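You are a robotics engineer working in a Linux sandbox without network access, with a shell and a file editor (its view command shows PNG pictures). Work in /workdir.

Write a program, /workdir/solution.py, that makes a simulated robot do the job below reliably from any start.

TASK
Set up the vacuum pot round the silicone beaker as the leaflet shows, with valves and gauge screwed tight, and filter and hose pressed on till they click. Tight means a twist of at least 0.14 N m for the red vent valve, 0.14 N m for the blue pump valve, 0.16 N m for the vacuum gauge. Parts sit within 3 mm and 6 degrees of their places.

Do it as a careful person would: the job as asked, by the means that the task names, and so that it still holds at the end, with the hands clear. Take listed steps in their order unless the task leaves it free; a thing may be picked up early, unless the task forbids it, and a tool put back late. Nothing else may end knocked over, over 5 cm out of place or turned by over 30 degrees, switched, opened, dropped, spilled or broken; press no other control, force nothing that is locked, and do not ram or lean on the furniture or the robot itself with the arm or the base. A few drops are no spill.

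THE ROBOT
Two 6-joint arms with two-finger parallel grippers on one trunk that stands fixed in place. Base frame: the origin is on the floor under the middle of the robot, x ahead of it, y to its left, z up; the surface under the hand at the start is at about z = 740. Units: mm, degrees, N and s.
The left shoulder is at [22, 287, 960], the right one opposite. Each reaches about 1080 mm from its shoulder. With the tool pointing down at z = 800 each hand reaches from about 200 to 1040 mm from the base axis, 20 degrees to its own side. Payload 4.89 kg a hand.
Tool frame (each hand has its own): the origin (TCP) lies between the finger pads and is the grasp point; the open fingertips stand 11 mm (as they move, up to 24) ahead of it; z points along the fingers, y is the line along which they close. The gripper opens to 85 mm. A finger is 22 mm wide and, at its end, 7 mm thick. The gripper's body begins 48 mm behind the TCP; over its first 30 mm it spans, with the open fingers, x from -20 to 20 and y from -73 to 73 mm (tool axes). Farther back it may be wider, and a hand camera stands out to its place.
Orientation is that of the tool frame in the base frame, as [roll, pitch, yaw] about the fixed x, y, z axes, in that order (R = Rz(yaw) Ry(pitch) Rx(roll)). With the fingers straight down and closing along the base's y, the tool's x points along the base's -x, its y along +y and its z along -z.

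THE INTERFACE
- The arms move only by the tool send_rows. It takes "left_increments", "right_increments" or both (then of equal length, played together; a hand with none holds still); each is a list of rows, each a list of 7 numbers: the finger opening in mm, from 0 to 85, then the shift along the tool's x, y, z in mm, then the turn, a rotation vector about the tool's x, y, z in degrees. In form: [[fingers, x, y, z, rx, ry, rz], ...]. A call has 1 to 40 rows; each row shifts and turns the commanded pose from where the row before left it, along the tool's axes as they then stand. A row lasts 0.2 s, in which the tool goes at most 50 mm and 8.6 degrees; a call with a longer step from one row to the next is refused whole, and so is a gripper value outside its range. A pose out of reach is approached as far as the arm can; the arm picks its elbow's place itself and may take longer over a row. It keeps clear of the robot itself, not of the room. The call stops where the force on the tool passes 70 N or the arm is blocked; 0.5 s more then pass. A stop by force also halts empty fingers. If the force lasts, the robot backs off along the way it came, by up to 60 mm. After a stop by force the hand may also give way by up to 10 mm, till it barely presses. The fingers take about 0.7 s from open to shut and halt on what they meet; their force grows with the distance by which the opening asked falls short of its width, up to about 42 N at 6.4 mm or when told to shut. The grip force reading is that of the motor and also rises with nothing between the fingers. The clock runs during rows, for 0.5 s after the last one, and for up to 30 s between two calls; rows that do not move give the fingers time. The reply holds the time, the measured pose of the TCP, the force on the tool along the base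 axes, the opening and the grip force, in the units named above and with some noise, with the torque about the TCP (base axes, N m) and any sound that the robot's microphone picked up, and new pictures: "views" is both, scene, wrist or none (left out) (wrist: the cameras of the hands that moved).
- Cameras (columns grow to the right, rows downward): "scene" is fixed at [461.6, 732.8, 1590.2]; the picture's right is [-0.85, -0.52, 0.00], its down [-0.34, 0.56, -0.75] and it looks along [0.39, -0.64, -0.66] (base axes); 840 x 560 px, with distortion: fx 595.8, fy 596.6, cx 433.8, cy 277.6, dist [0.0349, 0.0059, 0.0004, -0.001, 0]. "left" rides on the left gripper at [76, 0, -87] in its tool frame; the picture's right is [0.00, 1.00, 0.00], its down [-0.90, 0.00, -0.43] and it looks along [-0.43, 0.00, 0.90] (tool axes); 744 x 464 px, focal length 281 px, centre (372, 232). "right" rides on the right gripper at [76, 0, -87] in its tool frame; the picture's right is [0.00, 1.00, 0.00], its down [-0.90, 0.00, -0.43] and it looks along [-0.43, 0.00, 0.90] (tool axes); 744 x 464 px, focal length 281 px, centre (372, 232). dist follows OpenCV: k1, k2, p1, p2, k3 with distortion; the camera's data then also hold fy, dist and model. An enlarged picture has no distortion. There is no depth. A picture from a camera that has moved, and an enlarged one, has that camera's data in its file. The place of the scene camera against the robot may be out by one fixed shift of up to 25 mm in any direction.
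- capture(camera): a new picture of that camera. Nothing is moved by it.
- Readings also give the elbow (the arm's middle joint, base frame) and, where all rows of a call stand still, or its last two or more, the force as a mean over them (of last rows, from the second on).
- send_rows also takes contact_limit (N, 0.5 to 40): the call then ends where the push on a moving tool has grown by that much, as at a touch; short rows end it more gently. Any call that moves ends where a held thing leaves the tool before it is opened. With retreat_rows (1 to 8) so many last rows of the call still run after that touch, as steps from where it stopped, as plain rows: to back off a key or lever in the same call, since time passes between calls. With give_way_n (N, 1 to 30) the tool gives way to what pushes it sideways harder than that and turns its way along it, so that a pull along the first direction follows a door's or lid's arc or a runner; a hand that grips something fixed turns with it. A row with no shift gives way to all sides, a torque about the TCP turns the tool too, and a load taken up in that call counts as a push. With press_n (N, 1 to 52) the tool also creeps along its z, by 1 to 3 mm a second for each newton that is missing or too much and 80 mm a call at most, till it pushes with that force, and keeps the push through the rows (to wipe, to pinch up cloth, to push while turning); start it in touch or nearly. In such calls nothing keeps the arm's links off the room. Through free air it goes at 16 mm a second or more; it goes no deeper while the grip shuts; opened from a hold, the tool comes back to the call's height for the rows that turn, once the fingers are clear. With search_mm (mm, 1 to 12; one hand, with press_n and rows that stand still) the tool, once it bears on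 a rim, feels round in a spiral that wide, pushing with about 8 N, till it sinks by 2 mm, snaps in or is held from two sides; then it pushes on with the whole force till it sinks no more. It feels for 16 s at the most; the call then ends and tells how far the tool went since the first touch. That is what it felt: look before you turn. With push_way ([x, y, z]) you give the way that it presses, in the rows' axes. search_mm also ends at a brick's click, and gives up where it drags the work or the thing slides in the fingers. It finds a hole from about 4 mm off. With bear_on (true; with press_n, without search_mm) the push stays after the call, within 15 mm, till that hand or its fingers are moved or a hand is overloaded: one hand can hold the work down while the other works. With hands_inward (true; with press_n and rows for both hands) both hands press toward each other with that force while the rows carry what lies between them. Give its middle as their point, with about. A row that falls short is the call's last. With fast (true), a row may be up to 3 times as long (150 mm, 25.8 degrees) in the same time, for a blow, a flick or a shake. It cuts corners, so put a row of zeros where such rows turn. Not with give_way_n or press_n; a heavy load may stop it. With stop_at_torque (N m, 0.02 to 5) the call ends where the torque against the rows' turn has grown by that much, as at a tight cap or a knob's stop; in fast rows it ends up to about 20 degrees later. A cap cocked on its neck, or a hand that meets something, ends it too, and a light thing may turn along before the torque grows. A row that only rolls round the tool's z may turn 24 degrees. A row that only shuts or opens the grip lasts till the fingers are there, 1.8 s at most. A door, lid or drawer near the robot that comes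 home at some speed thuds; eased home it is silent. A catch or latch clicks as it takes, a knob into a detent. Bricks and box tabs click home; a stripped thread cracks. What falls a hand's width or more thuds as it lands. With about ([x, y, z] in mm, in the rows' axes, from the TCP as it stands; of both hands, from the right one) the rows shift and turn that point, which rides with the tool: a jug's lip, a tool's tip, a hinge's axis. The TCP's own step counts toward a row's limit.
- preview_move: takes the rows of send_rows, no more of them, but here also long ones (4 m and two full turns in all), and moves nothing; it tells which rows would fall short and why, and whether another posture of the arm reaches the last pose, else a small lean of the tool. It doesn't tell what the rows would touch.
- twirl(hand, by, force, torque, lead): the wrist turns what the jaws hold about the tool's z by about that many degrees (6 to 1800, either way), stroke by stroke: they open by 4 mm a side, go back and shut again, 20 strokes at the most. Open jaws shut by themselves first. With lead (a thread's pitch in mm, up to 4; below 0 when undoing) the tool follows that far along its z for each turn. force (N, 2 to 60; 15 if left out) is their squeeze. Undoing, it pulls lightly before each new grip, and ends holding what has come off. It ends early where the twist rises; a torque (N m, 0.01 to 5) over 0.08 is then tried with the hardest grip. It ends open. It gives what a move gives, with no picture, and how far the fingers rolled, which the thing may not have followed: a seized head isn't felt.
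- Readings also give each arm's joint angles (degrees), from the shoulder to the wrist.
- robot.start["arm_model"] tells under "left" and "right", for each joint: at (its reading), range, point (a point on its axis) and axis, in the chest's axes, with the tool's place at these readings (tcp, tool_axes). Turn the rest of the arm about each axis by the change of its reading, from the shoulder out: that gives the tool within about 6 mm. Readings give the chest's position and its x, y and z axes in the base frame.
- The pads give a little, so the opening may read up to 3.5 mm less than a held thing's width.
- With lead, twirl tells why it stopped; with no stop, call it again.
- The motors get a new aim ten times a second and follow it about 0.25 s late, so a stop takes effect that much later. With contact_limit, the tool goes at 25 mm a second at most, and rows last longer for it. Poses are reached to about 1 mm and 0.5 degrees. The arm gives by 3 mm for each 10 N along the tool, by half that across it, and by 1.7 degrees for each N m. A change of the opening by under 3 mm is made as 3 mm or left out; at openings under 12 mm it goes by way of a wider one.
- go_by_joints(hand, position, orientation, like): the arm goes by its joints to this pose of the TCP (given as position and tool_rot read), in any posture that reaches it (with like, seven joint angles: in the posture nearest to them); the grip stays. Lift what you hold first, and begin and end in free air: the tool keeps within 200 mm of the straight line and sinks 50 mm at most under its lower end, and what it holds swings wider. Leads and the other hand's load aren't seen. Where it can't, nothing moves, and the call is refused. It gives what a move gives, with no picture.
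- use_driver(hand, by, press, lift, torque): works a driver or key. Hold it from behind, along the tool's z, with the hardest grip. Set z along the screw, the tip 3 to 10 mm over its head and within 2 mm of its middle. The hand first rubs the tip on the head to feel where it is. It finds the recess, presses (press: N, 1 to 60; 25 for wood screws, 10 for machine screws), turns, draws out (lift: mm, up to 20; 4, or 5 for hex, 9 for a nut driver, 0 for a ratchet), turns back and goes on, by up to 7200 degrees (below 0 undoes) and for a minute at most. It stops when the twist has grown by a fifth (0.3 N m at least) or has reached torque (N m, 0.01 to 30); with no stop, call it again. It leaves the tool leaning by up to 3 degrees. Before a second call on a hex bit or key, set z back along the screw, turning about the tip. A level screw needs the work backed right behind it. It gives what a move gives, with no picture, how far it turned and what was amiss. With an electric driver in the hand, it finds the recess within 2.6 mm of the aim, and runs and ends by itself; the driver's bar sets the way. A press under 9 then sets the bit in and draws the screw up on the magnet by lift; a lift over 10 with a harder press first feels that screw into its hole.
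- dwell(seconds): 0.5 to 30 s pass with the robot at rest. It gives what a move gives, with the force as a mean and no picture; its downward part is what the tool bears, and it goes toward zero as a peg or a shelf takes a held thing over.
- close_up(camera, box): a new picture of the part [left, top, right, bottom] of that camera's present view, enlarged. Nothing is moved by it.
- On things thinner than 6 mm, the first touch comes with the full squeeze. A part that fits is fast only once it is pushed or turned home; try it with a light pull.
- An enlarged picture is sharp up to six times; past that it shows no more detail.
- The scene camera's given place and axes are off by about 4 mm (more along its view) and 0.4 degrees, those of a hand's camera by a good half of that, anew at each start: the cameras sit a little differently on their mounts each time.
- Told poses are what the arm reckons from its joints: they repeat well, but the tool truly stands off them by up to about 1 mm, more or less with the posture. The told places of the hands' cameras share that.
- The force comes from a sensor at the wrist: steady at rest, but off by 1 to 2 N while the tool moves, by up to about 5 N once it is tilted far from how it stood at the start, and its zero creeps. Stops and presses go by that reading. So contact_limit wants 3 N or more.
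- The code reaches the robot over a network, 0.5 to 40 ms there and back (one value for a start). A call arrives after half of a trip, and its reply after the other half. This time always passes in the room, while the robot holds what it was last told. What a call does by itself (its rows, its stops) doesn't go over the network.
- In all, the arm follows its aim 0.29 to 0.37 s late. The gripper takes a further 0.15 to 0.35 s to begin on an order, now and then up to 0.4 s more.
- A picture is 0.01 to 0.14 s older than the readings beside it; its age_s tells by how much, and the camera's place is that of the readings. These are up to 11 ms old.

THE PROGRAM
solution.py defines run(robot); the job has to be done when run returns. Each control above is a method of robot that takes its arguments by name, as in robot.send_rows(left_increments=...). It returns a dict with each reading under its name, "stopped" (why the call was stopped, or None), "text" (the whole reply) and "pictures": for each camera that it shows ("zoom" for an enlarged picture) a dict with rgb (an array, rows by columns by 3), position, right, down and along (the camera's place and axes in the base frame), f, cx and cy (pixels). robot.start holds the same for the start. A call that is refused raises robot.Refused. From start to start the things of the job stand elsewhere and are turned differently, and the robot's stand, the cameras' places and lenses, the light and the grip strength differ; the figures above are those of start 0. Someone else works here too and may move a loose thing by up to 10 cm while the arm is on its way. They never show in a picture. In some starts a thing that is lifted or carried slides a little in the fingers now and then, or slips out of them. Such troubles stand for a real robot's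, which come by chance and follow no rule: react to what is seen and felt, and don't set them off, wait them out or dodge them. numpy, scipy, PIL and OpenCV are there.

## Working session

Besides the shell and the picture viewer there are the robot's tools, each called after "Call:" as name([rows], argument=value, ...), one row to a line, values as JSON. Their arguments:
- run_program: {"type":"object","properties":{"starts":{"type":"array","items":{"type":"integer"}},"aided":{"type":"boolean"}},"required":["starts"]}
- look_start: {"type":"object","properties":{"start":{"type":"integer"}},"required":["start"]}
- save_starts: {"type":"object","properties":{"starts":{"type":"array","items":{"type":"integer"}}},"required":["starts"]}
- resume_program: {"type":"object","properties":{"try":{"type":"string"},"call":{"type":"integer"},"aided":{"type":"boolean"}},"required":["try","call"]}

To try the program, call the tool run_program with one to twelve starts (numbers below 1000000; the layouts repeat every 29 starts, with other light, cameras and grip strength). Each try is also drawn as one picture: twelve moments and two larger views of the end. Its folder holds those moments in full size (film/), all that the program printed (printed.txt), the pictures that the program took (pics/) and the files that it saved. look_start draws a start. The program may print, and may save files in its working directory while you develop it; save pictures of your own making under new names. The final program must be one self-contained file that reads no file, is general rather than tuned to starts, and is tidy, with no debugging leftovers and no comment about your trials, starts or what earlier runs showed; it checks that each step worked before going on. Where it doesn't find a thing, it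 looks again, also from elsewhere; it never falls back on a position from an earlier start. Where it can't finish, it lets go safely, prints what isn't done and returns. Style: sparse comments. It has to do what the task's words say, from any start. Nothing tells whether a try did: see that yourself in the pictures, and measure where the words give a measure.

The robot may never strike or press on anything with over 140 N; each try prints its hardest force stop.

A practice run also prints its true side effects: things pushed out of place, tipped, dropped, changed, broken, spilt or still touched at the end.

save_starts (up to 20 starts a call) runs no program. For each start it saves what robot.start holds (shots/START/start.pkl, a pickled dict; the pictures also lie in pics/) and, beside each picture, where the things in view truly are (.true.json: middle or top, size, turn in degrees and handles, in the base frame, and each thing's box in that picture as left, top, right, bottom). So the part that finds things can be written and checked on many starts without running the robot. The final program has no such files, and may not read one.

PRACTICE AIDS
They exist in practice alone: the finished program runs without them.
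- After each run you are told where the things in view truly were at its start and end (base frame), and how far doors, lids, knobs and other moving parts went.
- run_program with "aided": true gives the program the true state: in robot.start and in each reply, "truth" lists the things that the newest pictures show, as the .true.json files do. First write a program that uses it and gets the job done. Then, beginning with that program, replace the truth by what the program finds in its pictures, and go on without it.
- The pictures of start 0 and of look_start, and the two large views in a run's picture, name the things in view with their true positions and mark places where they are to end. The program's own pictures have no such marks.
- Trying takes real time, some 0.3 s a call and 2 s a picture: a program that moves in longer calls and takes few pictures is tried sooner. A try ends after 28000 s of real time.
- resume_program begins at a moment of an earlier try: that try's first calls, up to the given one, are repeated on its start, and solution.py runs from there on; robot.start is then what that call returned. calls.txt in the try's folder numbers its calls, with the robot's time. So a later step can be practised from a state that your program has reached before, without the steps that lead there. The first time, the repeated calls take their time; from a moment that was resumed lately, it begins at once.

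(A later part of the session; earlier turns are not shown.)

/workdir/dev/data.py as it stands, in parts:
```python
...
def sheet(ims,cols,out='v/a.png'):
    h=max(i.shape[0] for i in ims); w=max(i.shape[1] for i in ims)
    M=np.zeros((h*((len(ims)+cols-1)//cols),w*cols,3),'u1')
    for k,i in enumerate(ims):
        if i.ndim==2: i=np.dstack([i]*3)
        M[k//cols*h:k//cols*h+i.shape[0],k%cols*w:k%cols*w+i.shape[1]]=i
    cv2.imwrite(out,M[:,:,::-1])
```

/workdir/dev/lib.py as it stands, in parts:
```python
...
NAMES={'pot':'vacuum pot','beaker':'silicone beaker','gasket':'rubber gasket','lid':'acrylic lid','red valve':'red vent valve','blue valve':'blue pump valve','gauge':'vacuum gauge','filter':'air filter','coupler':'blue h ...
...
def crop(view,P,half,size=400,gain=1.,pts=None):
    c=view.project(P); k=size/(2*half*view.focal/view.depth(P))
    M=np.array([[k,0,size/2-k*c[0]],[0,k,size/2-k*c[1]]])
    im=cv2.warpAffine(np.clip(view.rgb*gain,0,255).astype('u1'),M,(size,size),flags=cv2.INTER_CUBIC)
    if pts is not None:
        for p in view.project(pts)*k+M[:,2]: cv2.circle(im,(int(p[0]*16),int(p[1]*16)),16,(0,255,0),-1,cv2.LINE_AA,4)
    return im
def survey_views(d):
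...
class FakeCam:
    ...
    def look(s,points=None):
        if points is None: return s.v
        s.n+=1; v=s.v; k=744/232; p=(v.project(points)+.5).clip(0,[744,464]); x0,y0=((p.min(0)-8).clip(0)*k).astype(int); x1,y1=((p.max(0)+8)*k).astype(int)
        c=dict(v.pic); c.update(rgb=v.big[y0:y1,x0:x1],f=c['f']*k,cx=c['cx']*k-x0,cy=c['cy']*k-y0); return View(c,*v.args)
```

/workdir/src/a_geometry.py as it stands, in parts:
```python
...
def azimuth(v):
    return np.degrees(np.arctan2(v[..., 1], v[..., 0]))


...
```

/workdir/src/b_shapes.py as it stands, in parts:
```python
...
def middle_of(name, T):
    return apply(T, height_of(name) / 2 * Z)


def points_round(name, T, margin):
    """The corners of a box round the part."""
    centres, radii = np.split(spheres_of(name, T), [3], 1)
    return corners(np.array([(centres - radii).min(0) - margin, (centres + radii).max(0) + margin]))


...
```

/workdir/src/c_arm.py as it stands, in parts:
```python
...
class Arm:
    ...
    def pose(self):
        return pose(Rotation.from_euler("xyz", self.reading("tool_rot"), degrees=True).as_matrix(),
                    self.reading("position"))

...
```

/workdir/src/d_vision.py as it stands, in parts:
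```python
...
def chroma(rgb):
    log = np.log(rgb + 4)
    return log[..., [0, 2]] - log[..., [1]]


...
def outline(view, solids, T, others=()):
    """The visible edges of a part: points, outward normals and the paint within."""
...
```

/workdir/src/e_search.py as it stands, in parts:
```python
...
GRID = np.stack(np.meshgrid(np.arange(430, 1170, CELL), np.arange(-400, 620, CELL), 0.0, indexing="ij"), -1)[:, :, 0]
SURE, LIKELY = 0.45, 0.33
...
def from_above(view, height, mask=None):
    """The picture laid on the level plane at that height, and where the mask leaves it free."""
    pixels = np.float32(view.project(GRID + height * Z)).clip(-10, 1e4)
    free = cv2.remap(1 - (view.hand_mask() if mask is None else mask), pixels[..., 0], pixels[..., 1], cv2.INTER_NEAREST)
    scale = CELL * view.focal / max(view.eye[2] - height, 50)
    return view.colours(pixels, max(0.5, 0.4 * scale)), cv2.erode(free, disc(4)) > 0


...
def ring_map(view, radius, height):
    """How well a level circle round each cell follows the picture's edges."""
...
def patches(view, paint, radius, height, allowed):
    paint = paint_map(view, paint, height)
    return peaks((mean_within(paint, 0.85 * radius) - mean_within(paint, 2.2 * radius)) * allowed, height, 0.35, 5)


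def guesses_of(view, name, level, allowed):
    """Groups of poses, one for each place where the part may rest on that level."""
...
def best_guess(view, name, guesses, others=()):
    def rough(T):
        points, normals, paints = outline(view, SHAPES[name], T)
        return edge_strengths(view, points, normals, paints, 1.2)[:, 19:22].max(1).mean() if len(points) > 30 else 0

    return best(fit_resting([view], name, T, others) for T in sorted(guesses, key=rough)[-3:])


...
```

```bash
cd /workdir && cat src/e_search.py src/f_scene.py
```

```text
# ---------------------------------------------------------------- finding things

CELL = 2.0
GRID = np.stack(np.meshgrid(np.arange(430, 1170, CELL), np.arange(-400, 620, CELL), 0.0, indexing="ij"), -1)[:, :, 0]
SURE, LIKELY = 0.45, 0.33
MARKS = {"gasket": "red", "red valve": "red", "blue valve": "blue", "filter": "red", "coupler": "blue"}


def disc(radius):
    return cv2.getStructuringElement(cv2.MORPH_ELLIPSE, (2 * round(radius / CELL) + 1,) * 2)


def mean_within(values, radius):
    return cv2.filter2D(np.float32(values), -1, np.float32(disc(radius) / disc(radius).sum()))


def from_above(view, height, mask=None):
    """The picture laid on the level plane at that height, and where the mask leaves it free."""
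    pixels = np.float32(view.project(GRID + height * Z)).clip(-10, 1e4)
    free = cv2.remap(1 - (view.hand_mask() if mask is None else mask), pixels[..., 0], pixels[..., 1], cv2.INTER_NEAREST)
    scale = CELL * view.focal / max(view.eye[2] - height, 50)
    return view.colours(pixels, max(0.5, 0.4 * scale)), cv2.erode(free, disc(4)) > 0


def top_view(view, height, things):
    """Where the level at that height shows, past hand and things, and where it is bare wood."""
    mask = view.hand_mask()
    for solids, T in things:
        for solid in solids:
            cv2.fillConvexPoly(mask, cv2.convexHull(np.int32(view.project(apply(T, solid.hull_points())).clip(-2e4, 2e4))), 1)
    rgb, seen = from_above(view, height, mask)
    wood, light = seen & (painted("wood", rgb, view.tint) > 0.5), rgb.sum(2)
    return seen, wood & (light > 0.2 * np.median(light[wood]) if wood.any() else False)


def ring_map(view, radius, height):
    """How well a level circle round each cell follows the picture's edges."""
    rgb, seen = from_above(view, height)
    log = np.log(rgb + 15)
    slope = cv2.Sobel(log, -1, 0, 1) + 1j * cv2.Sobel(log, -1, 1, 0)
    doubled = (slope ** 2).sum(2)
    doubled *= seen / (abs(doubled) + 0.25)
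    steps = np.arange(-round(radius / CELL) - 4, round(radius / CELL) + 5)
    offset = steps[:, None] + 1j * steps
    band = np.exp(-0.5 * (abs(offset) - radius / CELL) ** 2)
    band /= band.sum()
    kernel = band * np.exp(2j * np.angle(offset))

    def spread(values, weights):
        return cv2.filter2D(np.float32(values), -1, np.float32(weights), borderType=cv2.BORDER_CONSTANT)

    return (spread(doubled.real, kernel.real) + spread(doubled.imag, kernel.imag)) / spread(seen, band).clip(0.7)


def paint_map(view, paint, height):
    rgb, seen = from_above(view, height)
    return painted(paint, rgb, view.tint) * seen


def peaks(values, height, least, count):
    values, found = values.copy(), []
    while len(found) < count and values.max() > least:
        point = GRID[np.unravel_index(values.argmax(), values.shape)]
        values[np.linalg.norm(GRID - point, axis=2) < 20] = 0
        found.append(point + height * Z)
    return found


def patches(view, paint, radius, height, allowed):
    paint = paint_map(view, paint, height)
    return peaks((mean_within(paint, 0.85 * radius) - mean_within(paint, 2.2 * radius)) * allowed, height, 0.35, 5)


def guesses_of(view, name, level, allowed):
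    """Groups of poses, one for each place where the part may rest on that level."""
    if name == "lid":
        for red, blue in product(*(patches(view, paint, 15, level + 18, allowed) for paint in PORTS)):
            if abs(length(blue - red) - 120) < 12:
                yield [upright((red + blue) / 2 - 18 * Z, azimuth(blue - red))]
        return
    if name in LYING:
        body = next(solid for solid in SHAPES[name] if solid.paint == MARKS[name])
        for point in patches(view, body.paint, body.rb, level + radius_of(name), allowed):
            yield [lying(point - (body.a[2] + body.b[2]) / 2 * heading(towards), towards) @ upright(0 * Z, roll)
                   for towards in range(0, 360, 15) for roll in ((90, -90) if name == "coupler" else (0,))]
    widest = max(SHAPES[name], key=lambda solid: solid.rb)
    values = ring_map(view, (widest.rb + (widest.bore or widest.rb)) / 2, level + widest.b[2]) * allowed
    if name in MARKS:
        values *= cv2.dilate(mean_within(paint_map(view, MARKS[name], level + widest.b[2]), 4), disc(min(widest.rb + 16, 100)))
    yaws = {"pot": range(0, 180, 4), "coupler": range(0, 360, 20)}.get(name, [0])
    for point in peaks(values, level + widest.b[2], 0.25 if name in LYING else 0.45, 3):
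        yield [upright(point - widest.b[2] * Z, yaw) for yaw in yaws]


def fit_resting(views, name, T, others=(), shift=4.0, rise=0.5):
    """Fits a part that rests on a level top."""
    if stands(T):
        spread, frame = [shift, shift, rise, 0, 0, {"pot": 3, "lid": 3, "coupler": 10}.get(name, 0)], np.eye(3)
    else:
        spread, frame = [shift, shift, rise, 12 if name == "coupler" else 0, 1, 8], turn(azimuth(T[:3, 2]) * Z)
    return fit_solids(views, SHAPES[name], T, spread, frame, others, middle_of(name, T))


def best_guess(view, name, guesses, others=()):
    def rough(T):
        points, normals, paints = outline(view, SHAPES[name], T)
        return edge_strengths(view, points, normals, paints, 1.2)[:, 19:22].max(1).mean() if len(points) > 30 else 0

    return best(fit_resting([view], name, T, others) for T in sorted(guesses, key=rough)[-3:])


def table_height(camera, view):
    """From the size in which the gasket shows; None if it doesn't."""
    found = [(ring_map(view, 96, height) + ring_map(view, 80, height), height) for height in range(780, 1000, 12)]
    values, height = max(found, key=lambda each: each[0].max())
    for point in peaks(values, height - 9, 0.5, 1):
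        fit = fit_resting([camera.look(points_round("gasket", upright(point), 15))], "gasket", upright(point), rise=15)
        if fit.score > SURE:
            return fit.pose[2, 3]
    return None


def clutter_of(views, table, things, behind):
    """Spheres for the tall and for the low things that are no parts, and a map of the bare table."""
    nearest, busy = np.full(GRID.shape[:2], np.inf), np.zeros(GRID.shape[:2], np.uint8)
    for view in views:
        seen, wood = top_view(view, table, things)
        distance = np.where(seen, np.linalg.norm((GRID - view.eye)[..., :2], axis=2), np.inf)
        busy, nearest = np.where(distance < nearest, ~wood, busy), np.minimum(distance, nearest)
    busy = cv2.morphologyEx(np.uint8(busy), cv2.MORPH_OPEN, disc(2))
    large = cv2.morphologyEx(cv2.morphologyEx(busy, cv2.MORPH_CLOSE, disc(6)), cv2.MORPH_OPEN, disc(36))
    tall = [NO_SPHERES]
    for setback, heights in ((24, (20, 60, 110)), (60, (160, 205, 250))):
        inner = cv2.erode(large, disc(setback))
        for contour in cv2.findContours(inner, cv2.RETR_LIST, cv2.CHAIN_APPROX_NONE)[0]:
            points = GRID[contour[::12, 0, 1], contour[::12, 0, 0]]
            tall += [[[x, y, table + height, 26]] for x, y, _ in points if x > behind for height in heights]
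    low = GRID[::2, ::2][(busy > cv2.dilate(large, disc(8)))[::2, ::2]]
    return np.vstack(tall), np.c_[low + (table + 8) * Z, np.full(len(low), 3)], (busy == 0) & (nearest < np.inf)


# ---------------------------------------------------------------- what is known of the table

class Scene:
    def __init__(self):
        self.table = None
        self.poses, self.scores = {}, {}
        self.built = ["pot"]
        self.tall, self.low, self.bare = NO_SPHERES, NO_SPHERES, None

    def things(self, without=(), least=0.0):
        return [(SHAPES[name], T) for name, T in self.poses.items() if name not in without and self.scores[name] >= least]

    def spheres(self, without=()):
        return np.vstack([self.tall] + [spheres_of(name, T) for name, T in self.poses.items() if name not in without])

    def note(self, name, fit):
        """Takes a new pose; what is built goes along with the pot."""
        if name == "pot" and name in self.poses:
            self.shift_built(fit.pose @ np.linalg.inv(self.poses[name]))
        self.poses[name], self.scores[name] = fit.pose, fit.score

    def shift_built(self, change):
        for name in self.built:
            self.poses[name] = change @ self.poses[name]

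    def search(self, camera, view, names, level):
        """Looks closely at each likely place in the view, for those of the parts that aren't surely known."""
        seen, wood = top_view(view, level, [])
        open_ground = mean_within(wood, 50) > 0.3 * mean_within(seen, 50) if level == self.table else True
        for name in names:
            if self.scores.get(name, 0) >= SURE:
                continue
            others = self.things([name], SURE)
            filled = [([replace(solid, bore=solid.bore * (solid.bore > 75 > solid.b[2]), opaque=True) for solid in solids], T)
                      for solids, T in others if level == self.table]
            for guesses in guesses_of(view, name, level, open_ground if radius_of(name) < 50 else True):
                centre = np.mean([middle_of(name, T) for T in guesses], 0)
                if view.sees(np.array([[*centre[:2], level + 9]]), filled, hand=False)[0] or name == "gasket":
                    around = np.vstack([points_round(name, T, 8) for T in guesses])
                    fit = best_guess(camera.look(around), name, guesses, others)
                    if fit.score > max(LIKELY, self.scores.get(name, 0)):
                        self.poses[name], self.scores[name] = fit.pose, fit.score
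                    if fit.score >= SURE:
                        break
```

```bash
cd /workdir && cat dev/dbg.py dev/data.py dev/lib.py dev/t_det.py dev/e18.py
```

```text
np.set_printoptions(precision=2, suppress=True, linewidth=200)
def truth(r): return {t['name']:t for t in r.get('truth',[])}
def extra(r):
    return [l.replace('the commanded pose now lies on the row\'s line, as far along as the tool got','') for l in r['text'].split('\n') if not l.startswith(('left_','right_','clock','chest')) and 'joints allow' not in l]
def show(a,what=''):
    print(a.name,what,'at',a.pose[:3,3],'err',a.pose[:3,3]-a.aim[:3,3],'F',a.reading('wrist_force'),'Tq',a.reading('wrist_torque'),'w',a.width,a.reading('grasp_force'),'t',a.reply['clock'],extra(a.reply))
def pj(c,P):
    d=np.asarray(P,float)-c['position']; z=d@c['along']
    return c['cx']+c['f']*(d@c['right'])/z, c['cy']+c['f']*(d@c['down'])/z
def tw(a,*names,P=None,half=30):
    r=a.robot.capture(camera=a.name); t=truth(r)
    for n in t:
        if any(k in n for k in names): print('   truth',n,t[n]['centre'],t[n]['yaw'],t[n]['tilt'],t[n]['foot_top_z'])
    if P is not None:
        c=r['pictures'][a.name]; u,v=pj(c,P); h=half*c['f']/((np.array(P)-c['position'])@c['along'])
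        a.robot.close_up(camera=a.name,box=[int(x) for x in (max(0,u-h*1.6),max(0,v-h),min(744,u+h*1.6),min(464,v+h))])
    return t
def ring(c,r,z,rr,n): return np.c_[np.array([c[0],c[1],z])+r*heading(np.arange(n)*360/n),np.full(n,rr)]
import pickle,glob,sys,json,numpy as np,cv2
def load(f):
    c={k:(np.array(v) if isinstance(v,list) else v) for k,v in json.load(open(f.replace('.png','.json'))).items()}
    c['rgb']=cv2.imread(f)[:,:,::-1].copy(); return c
def shots(d):
    meta=pickle.load(open(d+'/meta.pkl','rb')); fs=[f for f in sorted(glob.glob(d+'/pics/*.png'),key=lambda f:int(f.split('/')[-1].split('_')[0])) if '/000_' not in f]
    for m,f in zip(meta,fs): m['file']=f
    return meta[:len(fs)]
def sheet(ims,cols,out='v/a.png'):
    h=max(i.shape[0] for i in ims); w=max(i.shape[1] for i in ims)
    M=np.zeros((h*((len(ims)+cols-1)//cols),w*cols,3),'u1')
    for k,i in enumerate(ims):
        if i.ndim==2: i=np.dstack([i]*3)
        M[k//cols*h:k//cols*h+i.shape[0],k%cols*w:k%cols*w+i.shape[1]]=i
    cv2.imwrite(out,M[:,:,::-1])
import sys,glob,time; sys.path.insert(0,'/workdir/dev')
from data import *
for f in sorted(glob.glob('/workdir/src/[a-h]_*.py')): exec(compile(open(f).read(),f,'exec'))
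np.set_printoptions(precision=2, suppress=True, linewidth=200)
NAMES={'pot':'vacuum pot','beaker':'silicone beaker','gasket':'rubber gasket','lid':'acrylic lid','red valve':'red vent valve','blue valve':'blue pump valve','gauge':'vacuum gauge','filter':'air filter','coupler':'blue hose coupler'}
def tint_of(m):
    im=load(m['file'])['rgb'].astype('f4'); return np.median(chroma(im[20:240,260:500]).reshape(-1,2),0)
def mkview(m,tint,shift=np.eye(4)): return View(load(m['file']),m['T'],m['w'],shift,tint)
def draw(view,pts,k=1,im=None,col=(0,255,0),gain=1.):
    if im is None: im=cv2.resize(np.clip(view.rgb*gain,0,255).astype('u1'),None,fx=k,fy=k,interpolation=cv2.INTER_CUBIC)
    for p in (view.project(pts)+.5)*k-.5: cv2.circle(im,(int(p[0]*16),int(p[1]*16)),14,col,-1,cv2.LINE_AA,4)
    return im
def run_views(d):
    ms=shots(d); err={}; tint={}
    for m in ms:
        if m['label']=='fingers' and m['arm'] not in err: err[m['arm']]=mount_error_of(mkview(m,np.zeros(2)))[0]
        if m['label'][0] in 'LR' and m['arm'] not in tint: tint[m['arm']]=tint_of(m)
    for m in ms: m['view']=mkview(m,tint[m['arm']],err[m['arm']])
    return ms
def crop(view,P,half,size=400,gain=1.,pts=None):
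    c=view.project(P); k=size/(2*half*view.focal/view.depth(P))
    M=np.array([[k,0,size/2-k*c[0]],[0,k,size/2-k*c[1]]])
    im=cv2.warpAffine(np.clip(view.rgb*gain,0,255).astype('u1'),M,(size,size),flags=cv2.INTER_CUBIC)
    if pts is not None:
        for p in view.project(pts)*k+M[:,2]: cv2.circle(im,(int(p[0]*16),int(p[1]*16)),16,(0,255,0),-1,cv2.LINE_AA,4)
    return im
def survey_views(d):
    ms=shots(d); err={}; tint={}; V={}
    for m in ms:
        if m['label']=='fingers': err[m['arm']]=mount_error_of(mkview(m,np.zeros(2)))[0]
        if m['label'] in('L1','R1'): tint[m['arm']]=tint_of(m)
    for m in ms:
        if m['label'][0] in 'LR':
            v=V[m['label']]=mkview(m,tint[m['arm']],err[m['arm']]); c=load(m['file']); k=744/232
            big=cv2.resize(c['rgb'],(int(744*k),int(464*k)),interpolation=cv2.INTER_CUBIC)
            for t in ms:
                if t['label']=='tile'+m['label']:
                    z=load(t['file']); x0,y0=[int(round(b*k)) for b in t['box'][:2]]; big[y0:y0+464,x0:x0+744]=z['rgb']
            v.big=big; v.pic=c; v.args=(m['T'],m['w'],err[m['arm']],tint[m['arm']])
    return V,ms[-1]['truth']
def fake_zoom(v,P,half):
    k=744/232; u=v.project(P)+.5; h=half*v.focal/v.depth(P); x0,y0=(max(0,int((q-h)*k)) for q in u); x1,y1=(int((q+h)*k) for q in u)
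    c=dict(v.pic); c.update(rgb=v.big[y0:y1,x0:x1],f=c['f']*k,cx=c['cx']*k-x0,cy=c['cy']*k-y0); return View(c,*v.args)

def mount_error_of(view):
    fit = best(fit_edges([view], pad_edges, shifted(view.tool, start), view.eye + start, [5, 5, 5, 0.3, 0.3, 0.3]) for start in 2.5 * np.array(list(product((-1, 1), repeat=3))))
    return np.linalg.inv(fit.pose) @ view.tool, fit.score
class FakeCam:
    def __init__(s,v): s.v=v; s.n=0
    def look(s,points=None):
        if points is None: return s.v
        s.n+=1; v=s.v; k=744/232; p=(v.project(points)+.5).clip(0,[744,464]); x0,y0=((p.min(0)-8).clip(0)*k).astype(int); x1,y1=((p.max(0)+8)*k).astype(int)
        c=dict(v.pic); c.update(rgb=v.big[y0:y1,x0:x1],f=c['f']*k,cx=c['cx']*k-x0,cy=c['cy']*k-y0); return View(c,*v.args)
from lib import *
ims=[]
for d in sys.argv[2:]:
    V,T=survey_views(glob.glob('runs/0[23]?_start'+d)[0]); t0=time.time(); S=Scene(); nz=0; hs=[]
    for k,v in V.items():
        cam=FakeCam(v)
        if k[0]=='L': hs.append(table_height(cam,v))
        if S.table is None: S.table=hs[-1]
        if S.table: S.search(cam,v,list(SHAPES),S.table)
        nz+=cam.n
    print(d,round(time.time()-t0),nz,[h and round(h,1) for h in hs],' '.join(f"{n}:{S.scores[n]*100:.0f}/{length((middle_of(n,S.poses[n])-T[NAMES[n]]['centre'])[:2]):.1f}" if n in S.poses else n+':NONE' for n in SHAPES),flush=True)
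    tall,low,bare=clutter_of(V.values(),S.table,S.things(),S.poses['pot'][0,3]); print('   ',len(tall),len(low))
    im=np.dstack([bare*np.uint8(150)]*3)
    for sp,col in ((S.spheres(),(0,160,255)),(low,(255,255,0)),(tall,(255,0,0))):
        for x,y,z,r in sp: cv2.circle(im,(int((y+400)/2),int((x-430)/2)),int(r/2),col,1)
    ims.append(im[::-1,::-1])
sheet(ims,3,sys.argv[1])
import pickle
def run(robot):
    A={n:Arm(robot,n) for n in ('left','right')}; meta=[]; T=truth(robot.start)
    room=Room(878+130,NO_SPHERES)
    def shot(a,label):
        r=robot.capture(camera=a.name); T.update(truth(r)); meta.append(dict(label=label,arm=a.name,T=a.pose,w=a.width,truth=T))
    def zoom(a,label,box):
        robot.close_up(camera=a.name,box=[int(v) for v in box]); meta.append(dict(label=label,arm=a.name,T=a.pose,w=a.width,truth=T,box=box))
    def go(a,G):
        p=a.route(G,room)
        if p is None: print('no route',a.name,G[:3,3]); return
        if not a.play(p): show(a)
        a.rest(2)
    L,R=A['left'],A['right']; park=lambda a:pose(leaning(90*a.side,25),(600,520*a.side,1200))
    go(R,park(R))
    for a,y,k in ((L,460,'L1'),(L,230,'L2'),(L,None,''),(R,-30,'R2'),(R,-260,'R1')):
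        if y is None: go(a,park(a)); continue
        go(a,pose(leaning(90*a.side,25),(740,y+32*a.side,1180))); shot(a,k)
        if k[1]=='1': zoom(a,'fingers',(186,205,558,437))
        if k!='L1':
            for r in (0,145):
                for c in (24,256,488): zoom(a,'tile'+k,(c,r,c+232,r+145))
    pickle.dump(meta,open('meta.pkl','wb'))
```

```bash
cd /workdir && cat > dev/t_lid.py <<'E'
from lib import *
ims=[]
for d in sys.argv[1:]:
    V,T=survey_views(glob.glob('runs/0[23]?_start'+d)[0]); t=T['acrylic lid']; print(d,t['centre'],t['yaw'])
    for k in ('L1','L2'):
        v=V[k]; P=np.array(t['centre'])
        r=[patches(v,p,15,878+18,True) for p in PORTS]; print(k,[[tuple(q[:2]) for q in x] for x in r])
        for g in guesses_of(v,'lid',878,True):
            f=best_guess(FakeCam(v).look(points_round('lid',g[0],8)),'lid',g); print('  ',f.score,f.pose[:3,3])
        ims.append(crop(v,P,130,380))
sheet(ims,4)
E
python dev/t_lid.py 62 63 64 68 | sed 's/np.float64//g'
```

```text
62 [668.0, 437.0, 899.0] 98.0
L1 [[((974.0), (344.0)), ((976.0), (318.0)), ((972.0), (294.0)), ((954.0), (264.0)), ((938.0), (250.0))], [((660.0), (496.0))]]
L2 [[((676.0), (376.0)), ((976.0), (308.0)), ((876.0), (406.0)), ((972.0), (288.0)), ((962.0), (270.0))], [((606.0), (-6.0)), ((1084.0), (10.0))]]
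63 [624.0, 370.0, 899.0] 178.0
L1 [[((740.0), (212.0)), ((942.0), (364.0)), ((940.0), (402.0)), ((924.0), (324.0)), ((936.0), (344.0))], [((564.0), (372.0))]]
L2 [[((738.0), (214.0)), ((682.0), (366.0)), ((794.0), (434.0)), ((868.0), (290.0)), ((770.0), (360.0))], [((830.0), (60.0)), ((1104.0), (-68.0))]]
64 [633.0, 328.0, 899.0] -26.0
L1 [[((578.0), (356.0)), ((954.0), (350.0)), ((948.0), (322.0)), ((954.0), (370.0)), ((938.0), (304.0))], []]
L2 [[((894.0), (434.0)), ((774.0), (-36.0)), ((848.0), (436.0)), ((786.0), (324.0)), ((824.0), (426.0))], [((924.0), (-28.0)), ((618.0), (-74.0)), ((686.0), (304.0)), ((1080.0), (52.0))]]
68 [704.0, 437.0, 899.0] 85.0
L1 [[((1012.0), (350.0)), ((1016.0), (328.0)), ((1014.0), (308.0)), ((974.0), (252.0)), ((1006.0), (286.0))], [((710.0), (496.0))]]
L2 [[((646.0), (-34.0)), ((1012.0), (344.0)), ((700.0), (376.0)), ((1014.0), (308.0)), ((1006.0), (284.0))], [((860.0), (32.0)), ((1138.0), (-10.0))]]
```

View /workdir/v/a.png

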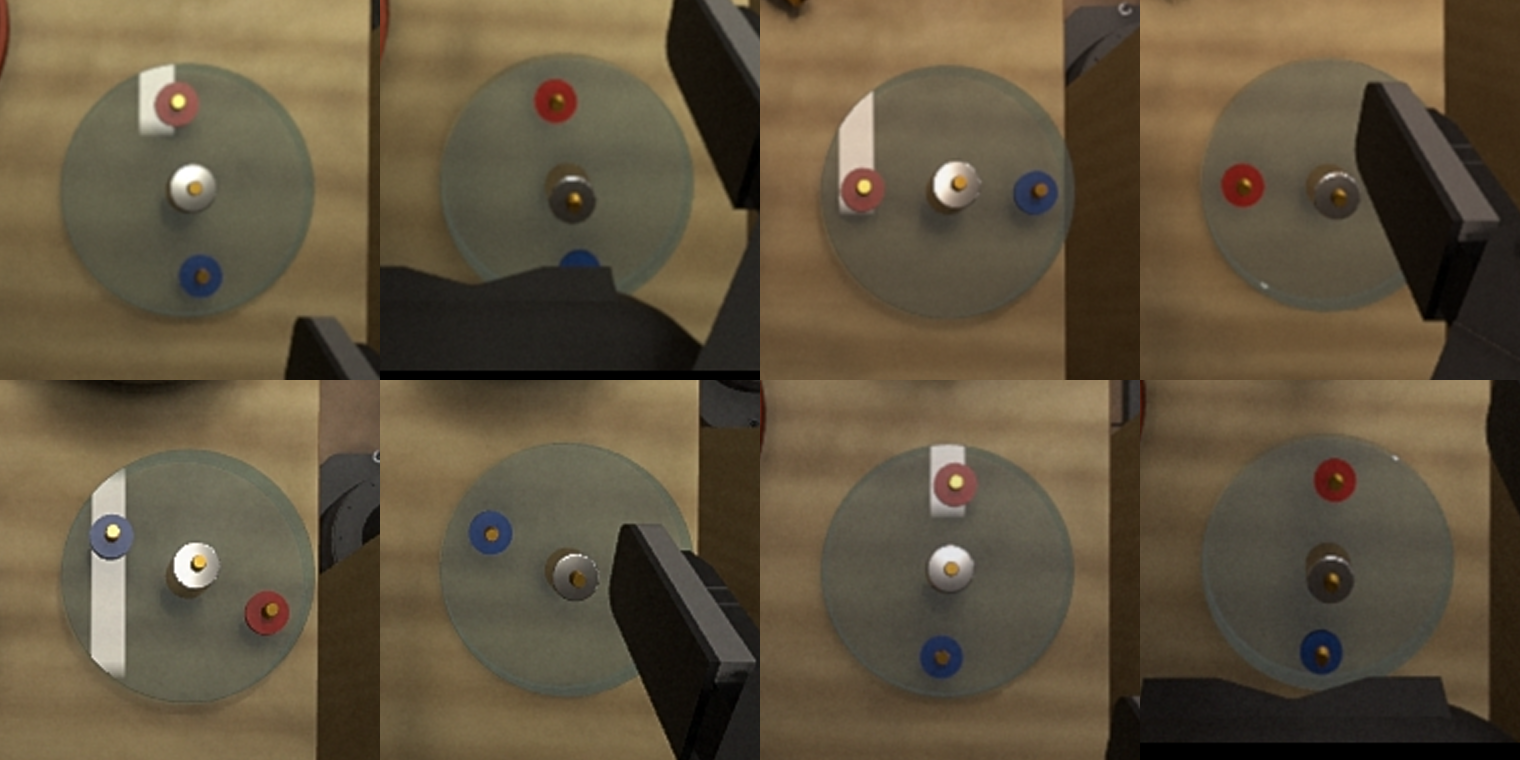

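```bash
cd /workdir && python - <<'E'
import re
s=open('src/e_search.py').read()
a=s.index('    if name == "lid":\n        for red'); b=s.index('    if name in LYING:\n        body')
s=s[:a]+s[b:]
s=s.replace('''allowed, height, 0.35, 5)''','''allowed, height, 0.35, 14)''')
s=s.replace('''yaws = {"pot": range(0, 180, 4), "coupler"''','''yaws = {"pot": range(0, 180, 4), "lid": range(0, 360, 4), "coupler"''')
s=s.replace('''0.25 if name in LYING else 0.45, 3)''','''0.25 if name in LYING else 0.4, 4)''')
s=s.replace("        if fit.score > SURE:\n            return fit.pose[2, 3]","        if fit.score > LIKELY:\n            return fit.pose[2, 3]")
open('src/e_search.py','w').write(s)
E
cat > dev/t_lid.py <<'E'
from lib import *
ims=[]
for d in sys.argv[1:]:
    V,T=survey_views(glob.glob('runs/0[23]?_start'+d)[0]); t=T['acrylic lid']; print(d,t['centre'],t['yaw'],T['silicone beaker']['centre'])
    for k in ('L1','L2'):
        v=V[k]; P=np.array(t['centre']); o=[]
        rm=ring_map(v,88.4,893); o.append('%.2f'%rm[np.linalg.norm((GRID-P)[...,:2],axis=2)<6].max())
        for g in guesses_of(v,'lid',878,True):
            f=best_guess(FakeCam(v).look(points_round('lid',g[0],8)),'lid',g); o.append('L %.2f %.0f %.0f %.0f'%(f.score,*f.pose[:2,3],azimuth(f.pose[:3,0])))
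        for g in guesses_of(v,'beaker',878,True):
            z=FakeCam(v).look(points_round('beaker',g[0],8)); f=best_guess(z,'beaker',g); o.append('B %.2f %.0f %.0f'%(f.score,*f.pose[:2,3]))
            if f.score>.4: ims.append(crop(z,middle_of('beaker',f.pose),70,300,pts=outline(z,SHAPES['beaker'],f.pose)[0][::3]))
        print(k,o)
sheet(ims,5)
E
python dev/t_lid.py 62 63 64 67 68 | sed 's/np.float64//g'
```

```text
62 [668.0, 437.0, 899.0] 98.0 [584.0, -144.0, 918.0]
L1 ['0.59', 'L 0.13 892 338 160', 'L 0.13 890 315 100', 'L 0.12 903 324 -48', 'L 0.11 876 323 -76', 'B 0.28 1037 224']
L2 ['0.33', 'L 0.21 901 315 84', 'L 0.21 884 326 -156', 'L 0.20 901 329 -96', 'L 0.18 743 68 72', 'B 0.55 745 85', 'B 0.44 1016 137', 'B 0.41 1028 215', 'B 0.31 521 164']
63 [624.0, 370.0, 899.0] 178.0 [809.0, -69.0, 918.0]
L1 ['0.57', 'L 0.13 858 368 -76', 'L 0.12 858 396 176', 'L 0.11 845 382 -88', 'L 0.31 624 370 178']
L2 ['0.36', 'L 0.14 854 369 168', 'L 0.22 665 38 -148', 'L 0.09 865 356 104', 'L 0.11 639 -0 -104', 'B 0.53 668 63', 'B 0.45 1018 89', 'B 0.37 800 48', 'B 0.26 906 -34']
64 [633.0, 328.0, 899.0] -26.0 [635.0, -45.0, 918.0]
L1 ['0.55', 'L 0.16 869 350 104', 'L 0.14 876 368 140', 'L 0.13 857 358 92', 'L 0.39 633 330 -25', 'B 0.35 1040 241', 'B 0.34 830 192']
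L2 ['0.53', 'L 0.18 865 346 8', 'L 0.16 869 362 -16', 'L 0.21 674 108 12', 'L 0.16 882 352 -160', 'B 0.55 675 126', 'B 0.40 1012 154', 'B 0.62 635 -43', 'B 0.43 1032 230']
67 [688.0, 327.0, 899.0] 116.0 [641.0, -236.0, 918.0]
L1 ['0.53', 'L 0.13 937 296 164', 'L 0.14 937 272 -96', 'L 0.12 921 280 -108', 'L 0.14 946 283 132']
L2 ['0.59', 'L 0.17 928 274 -104', 'L 0.17 948 278 120', 'L 0.17 934 290 124', 'L 0.55 690 327 115', 'B 0.56 771 62', 'B 0.47 1089 152', 'B 0.43 1064 86', 'B 0.43 1078 72']
68 [704.0, 437.0, 899.0] 85.0 [999.0, -142.0, 918.0]
L1 ['0.59', 'L 0.13 923 326 -60', 'L 0.13 933 341 -24', 'L 0.13 933 314 88', 'L 0.30 706 437 85', 'B 0.47 697 218', 'B 0.39 721 266', 'B 0.30 1086 224']
L2 ['0.38', 'L 0.24 923 318 -140', 'L 0.25 942 323 44', 'L 0.25 928 335 -132', 'L 0.20 698 170 -164', 'B 0.50 698 181', 'B 0.46 1065 135', 'B 0.44 1076 214', 'B 0.34 1038 -14']
```

View /workdir/v/a.png

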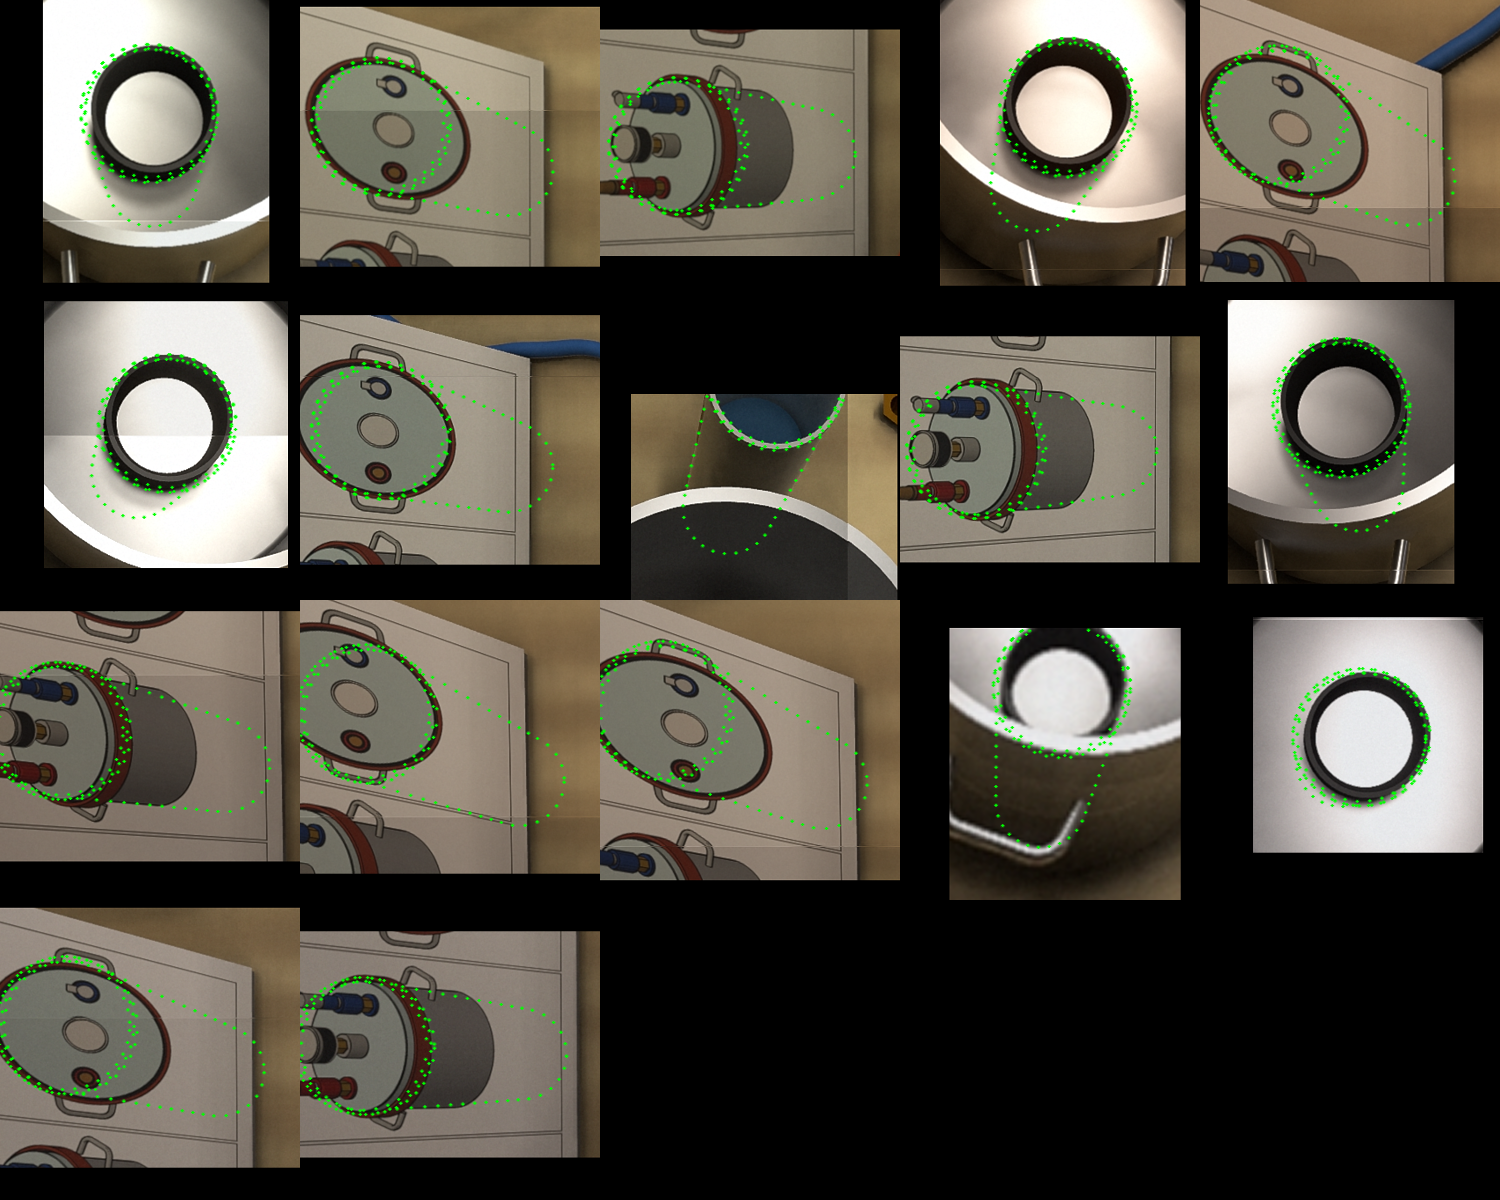

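```bash
cd /workdir && cat > dev/t_bk.py <<'E'
from lib import *
for d in range(58,70):
    V,T=survey_views(glob.glob('runs/0[23]?_start%d'%d)[0]); P=np.array(T['silicone beaker']['centre']); o=[]
    for k,v in V.items():
        rgb,seen=from_above(v,958); near=np.linalg.norm((GRID-P)[...,:2],axis=2)<22
        if (seen&near).sum()>200:
            c=chroma(rgb[seen&near])-v.tint; b=c[:,1]-c[:,0]; o.append('%s %s ring %.2f'%(k,np.percentile(b,[20,50,80]),ring_map(v,27.6,958)[np.linalg.norm((GRID-P)[...,:2],axis=2)<6].max()))
        if k=='L2':
            near=np.linalg.norm((GRID-[1040,150,0])[...,:2],axis=2)<40;c=chroma(rgb[seen&near])-v.tint; b=c[:,1]-c[:,0]; o.append('paper %s'%np.percentile(b,[20,50,80]))
    print(d,o)
E
python dev/t_bk.py
cat > dev/t_or.py <<'E'
from lib import *
ims=[]
for d in sys.argv[1:]:
    V,T=survey_views(glob.glob('runs/0[23]?_start'+d)[0])
    for k in ('L2','R2','R1'): ims.append(np.uint8(V[k].rgb.clip(0,255))[::1,::1][:, :])
    for n in T:
        if d==sys.argv[1] and n not in NAMES.values(): print(n,T[n]['centre'],T[n].get('size'),T[n]['foot_top_z'])
sheet([cv2.resize(i,None,fx=.7,fy=.7,interpolation=cv2.INTER_AREA) for i in ims],3)
E
python dev/t_or.py 58 61 66
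```

```text
58 ['L2 [0.64 0.89 1.11] ring 0.89', 'paper [0.31 0.33 0.34]', 'R2 [0.51 0.75 1.18] ring 0.90']
59 ['paper [0.27 0.33 0.38]', 'R2 [0.6  0.81 1.06] ring 0.87', 'R1 [0.55 0.58 0.69] ring 0.84']
60 ['paper [0.29 0.32 0.34]', 'R2 [0.6  0.85 1.12] ring 0.82', 'R1 [0.69 1.02 1.1 ] ring 0.91']
61 ['paper [0.3  0.32 0.33]', 'R2 [0.59 0.71 1.03] ring 0.88', 'R1 [0.7  0.93 1.03] ring 0.91']
62 ['paper [0.29 0.3  0.37]', 'R1 [0.6  0.83 1.19] ring 0.90']
63 ['paper [0.3  0.34 0.38]', 'R2 [0.83 1.14 1.16] ring 0.85', 'R1 [0.58 0.69 1.18] ring 0.87']
64 ['paper [0.33 0.34 0.42]', 'R2 [0.82 0.95 1.03] ring 0.92', 'R1 [0.57 0.64 1.19] ring 0.90']
65 ['paper [0.32 0.35 0.41]', 'R2 [0.6  0.91 1.13] ring 0.90', 'R1 [0.51 0.63 0.77] ring 0.86']
66 ['paper [0.32 0.35 0.36]', 'R1 [0.55 0.66 1.14] ring 0.90']
67 ['paper [0.3  0.32 0.32]', 'R1 [0.74 1.01 1.08] ring 0.91']
68 ['paper [0.31 0.32 0.39]', 'R2 [0.47 0.5  1.1 ] ring 0.83', 'R1 [0.46 0.5  0.74] ring 0.83']
69 ['paper [0.3  0.35 0.38]', 'R2 [0.61 1.   1.18] ring 0.90', 'R1 [0.59 0.75 0.93] ring 0.86']
gauge block [855.0, -170.0, 885.0] [80.0, 60.0, 14.0] [878.0, 892.0]
long mould wall [806.0, -430.0, 777.0] [122.0, 9.0, 62.0] [746.0, 808.0]
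notched mould wall [806.0, -480.0, 777.0] [82.0, 9.0, 62.0] [746.0, 808.0]
bark pattern [666.0, -540.0, 749.0] [76.0, 52.0, 18.0] [740.0, 758.0]
wall rack [806.0, -505.0, 750.0] [194.0, 110.0, 20.0] [740.0, 760.0]Traceback (most recent call last):
  File "/workdir/dev/t_or.py", line 7, in <module>
    if d==sys.argv[1] and n not in NAMES.values(): print(n,T[n]['centre'],T[n].get('size'),T[n]['foot_top_z'])
                                                                                           ~~~~^^^^^^^^^^^^^^
KeyError: 'foot_top_z'
```

View /workdir/v/a.png

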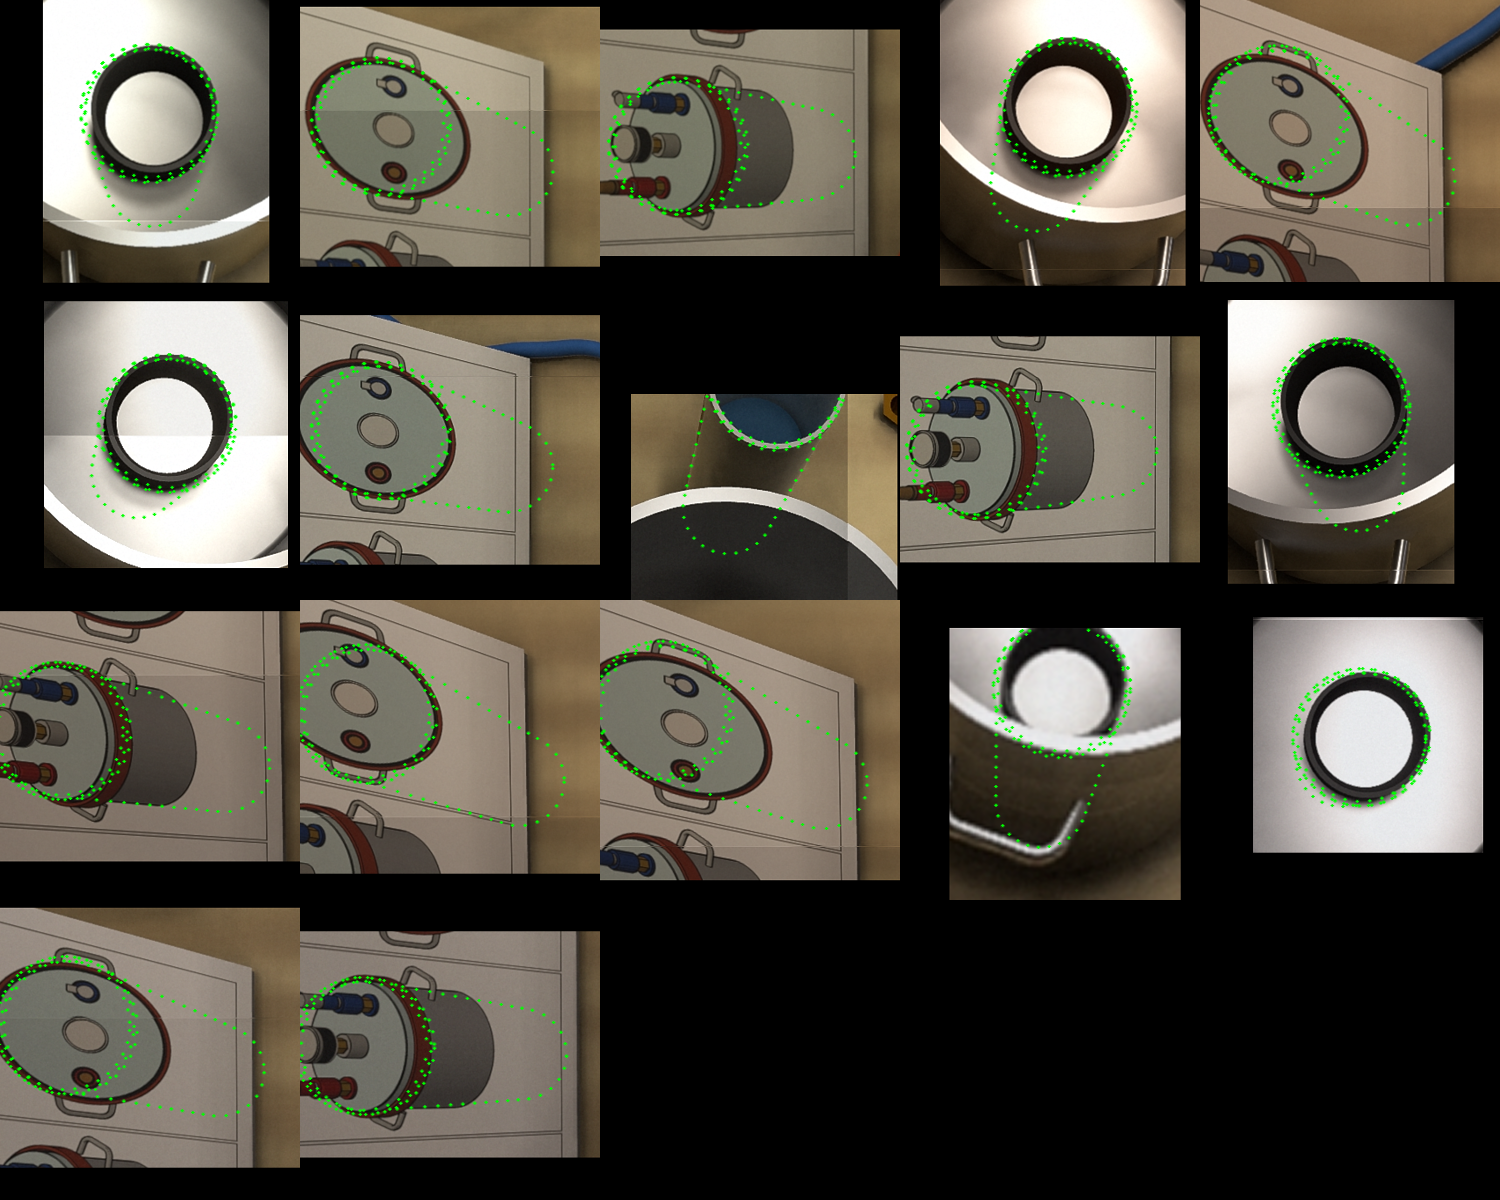

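```bash
cd /workdir && sed -i "s/T\[n\]\['centre'\],T\[n\].get('size'),T\[n\]\['foot_top_z'\]/T[n].get('centre'),T[n].get('size'),T[n].get('foot_top_z')/" dev/t_or.py && python dev/t_or.py 58 61 66
```

```text
gauge block [855.0, -170.0, 885.0] [80.0, 60.0, 14.0] [878.0, 892.0]
long mould wall [806.0, -430.0, 777.0] [122.0, 9.0, 62.0] [746.0, 808.0]
notched mould wall [806.0, -480.0, 777.0] [82.0, 9.0, 62.0] [746.0, 808.0]
bark pattern [666.0, -540.0, 749.0] [76.0, 52.0, 18.0] [740.0, 758.0]
wall rack [806.0, -505.0, 750.0] [194.0, 110.0, 20.0] [740.0, 760.0]
blue vacuum hose [910.0, -70.0, 887.0] None None
vacuum pump [1100.0, -124.0, 944.0] [208.0, 100.0, 133.0] [878.0, 1011.0]
```

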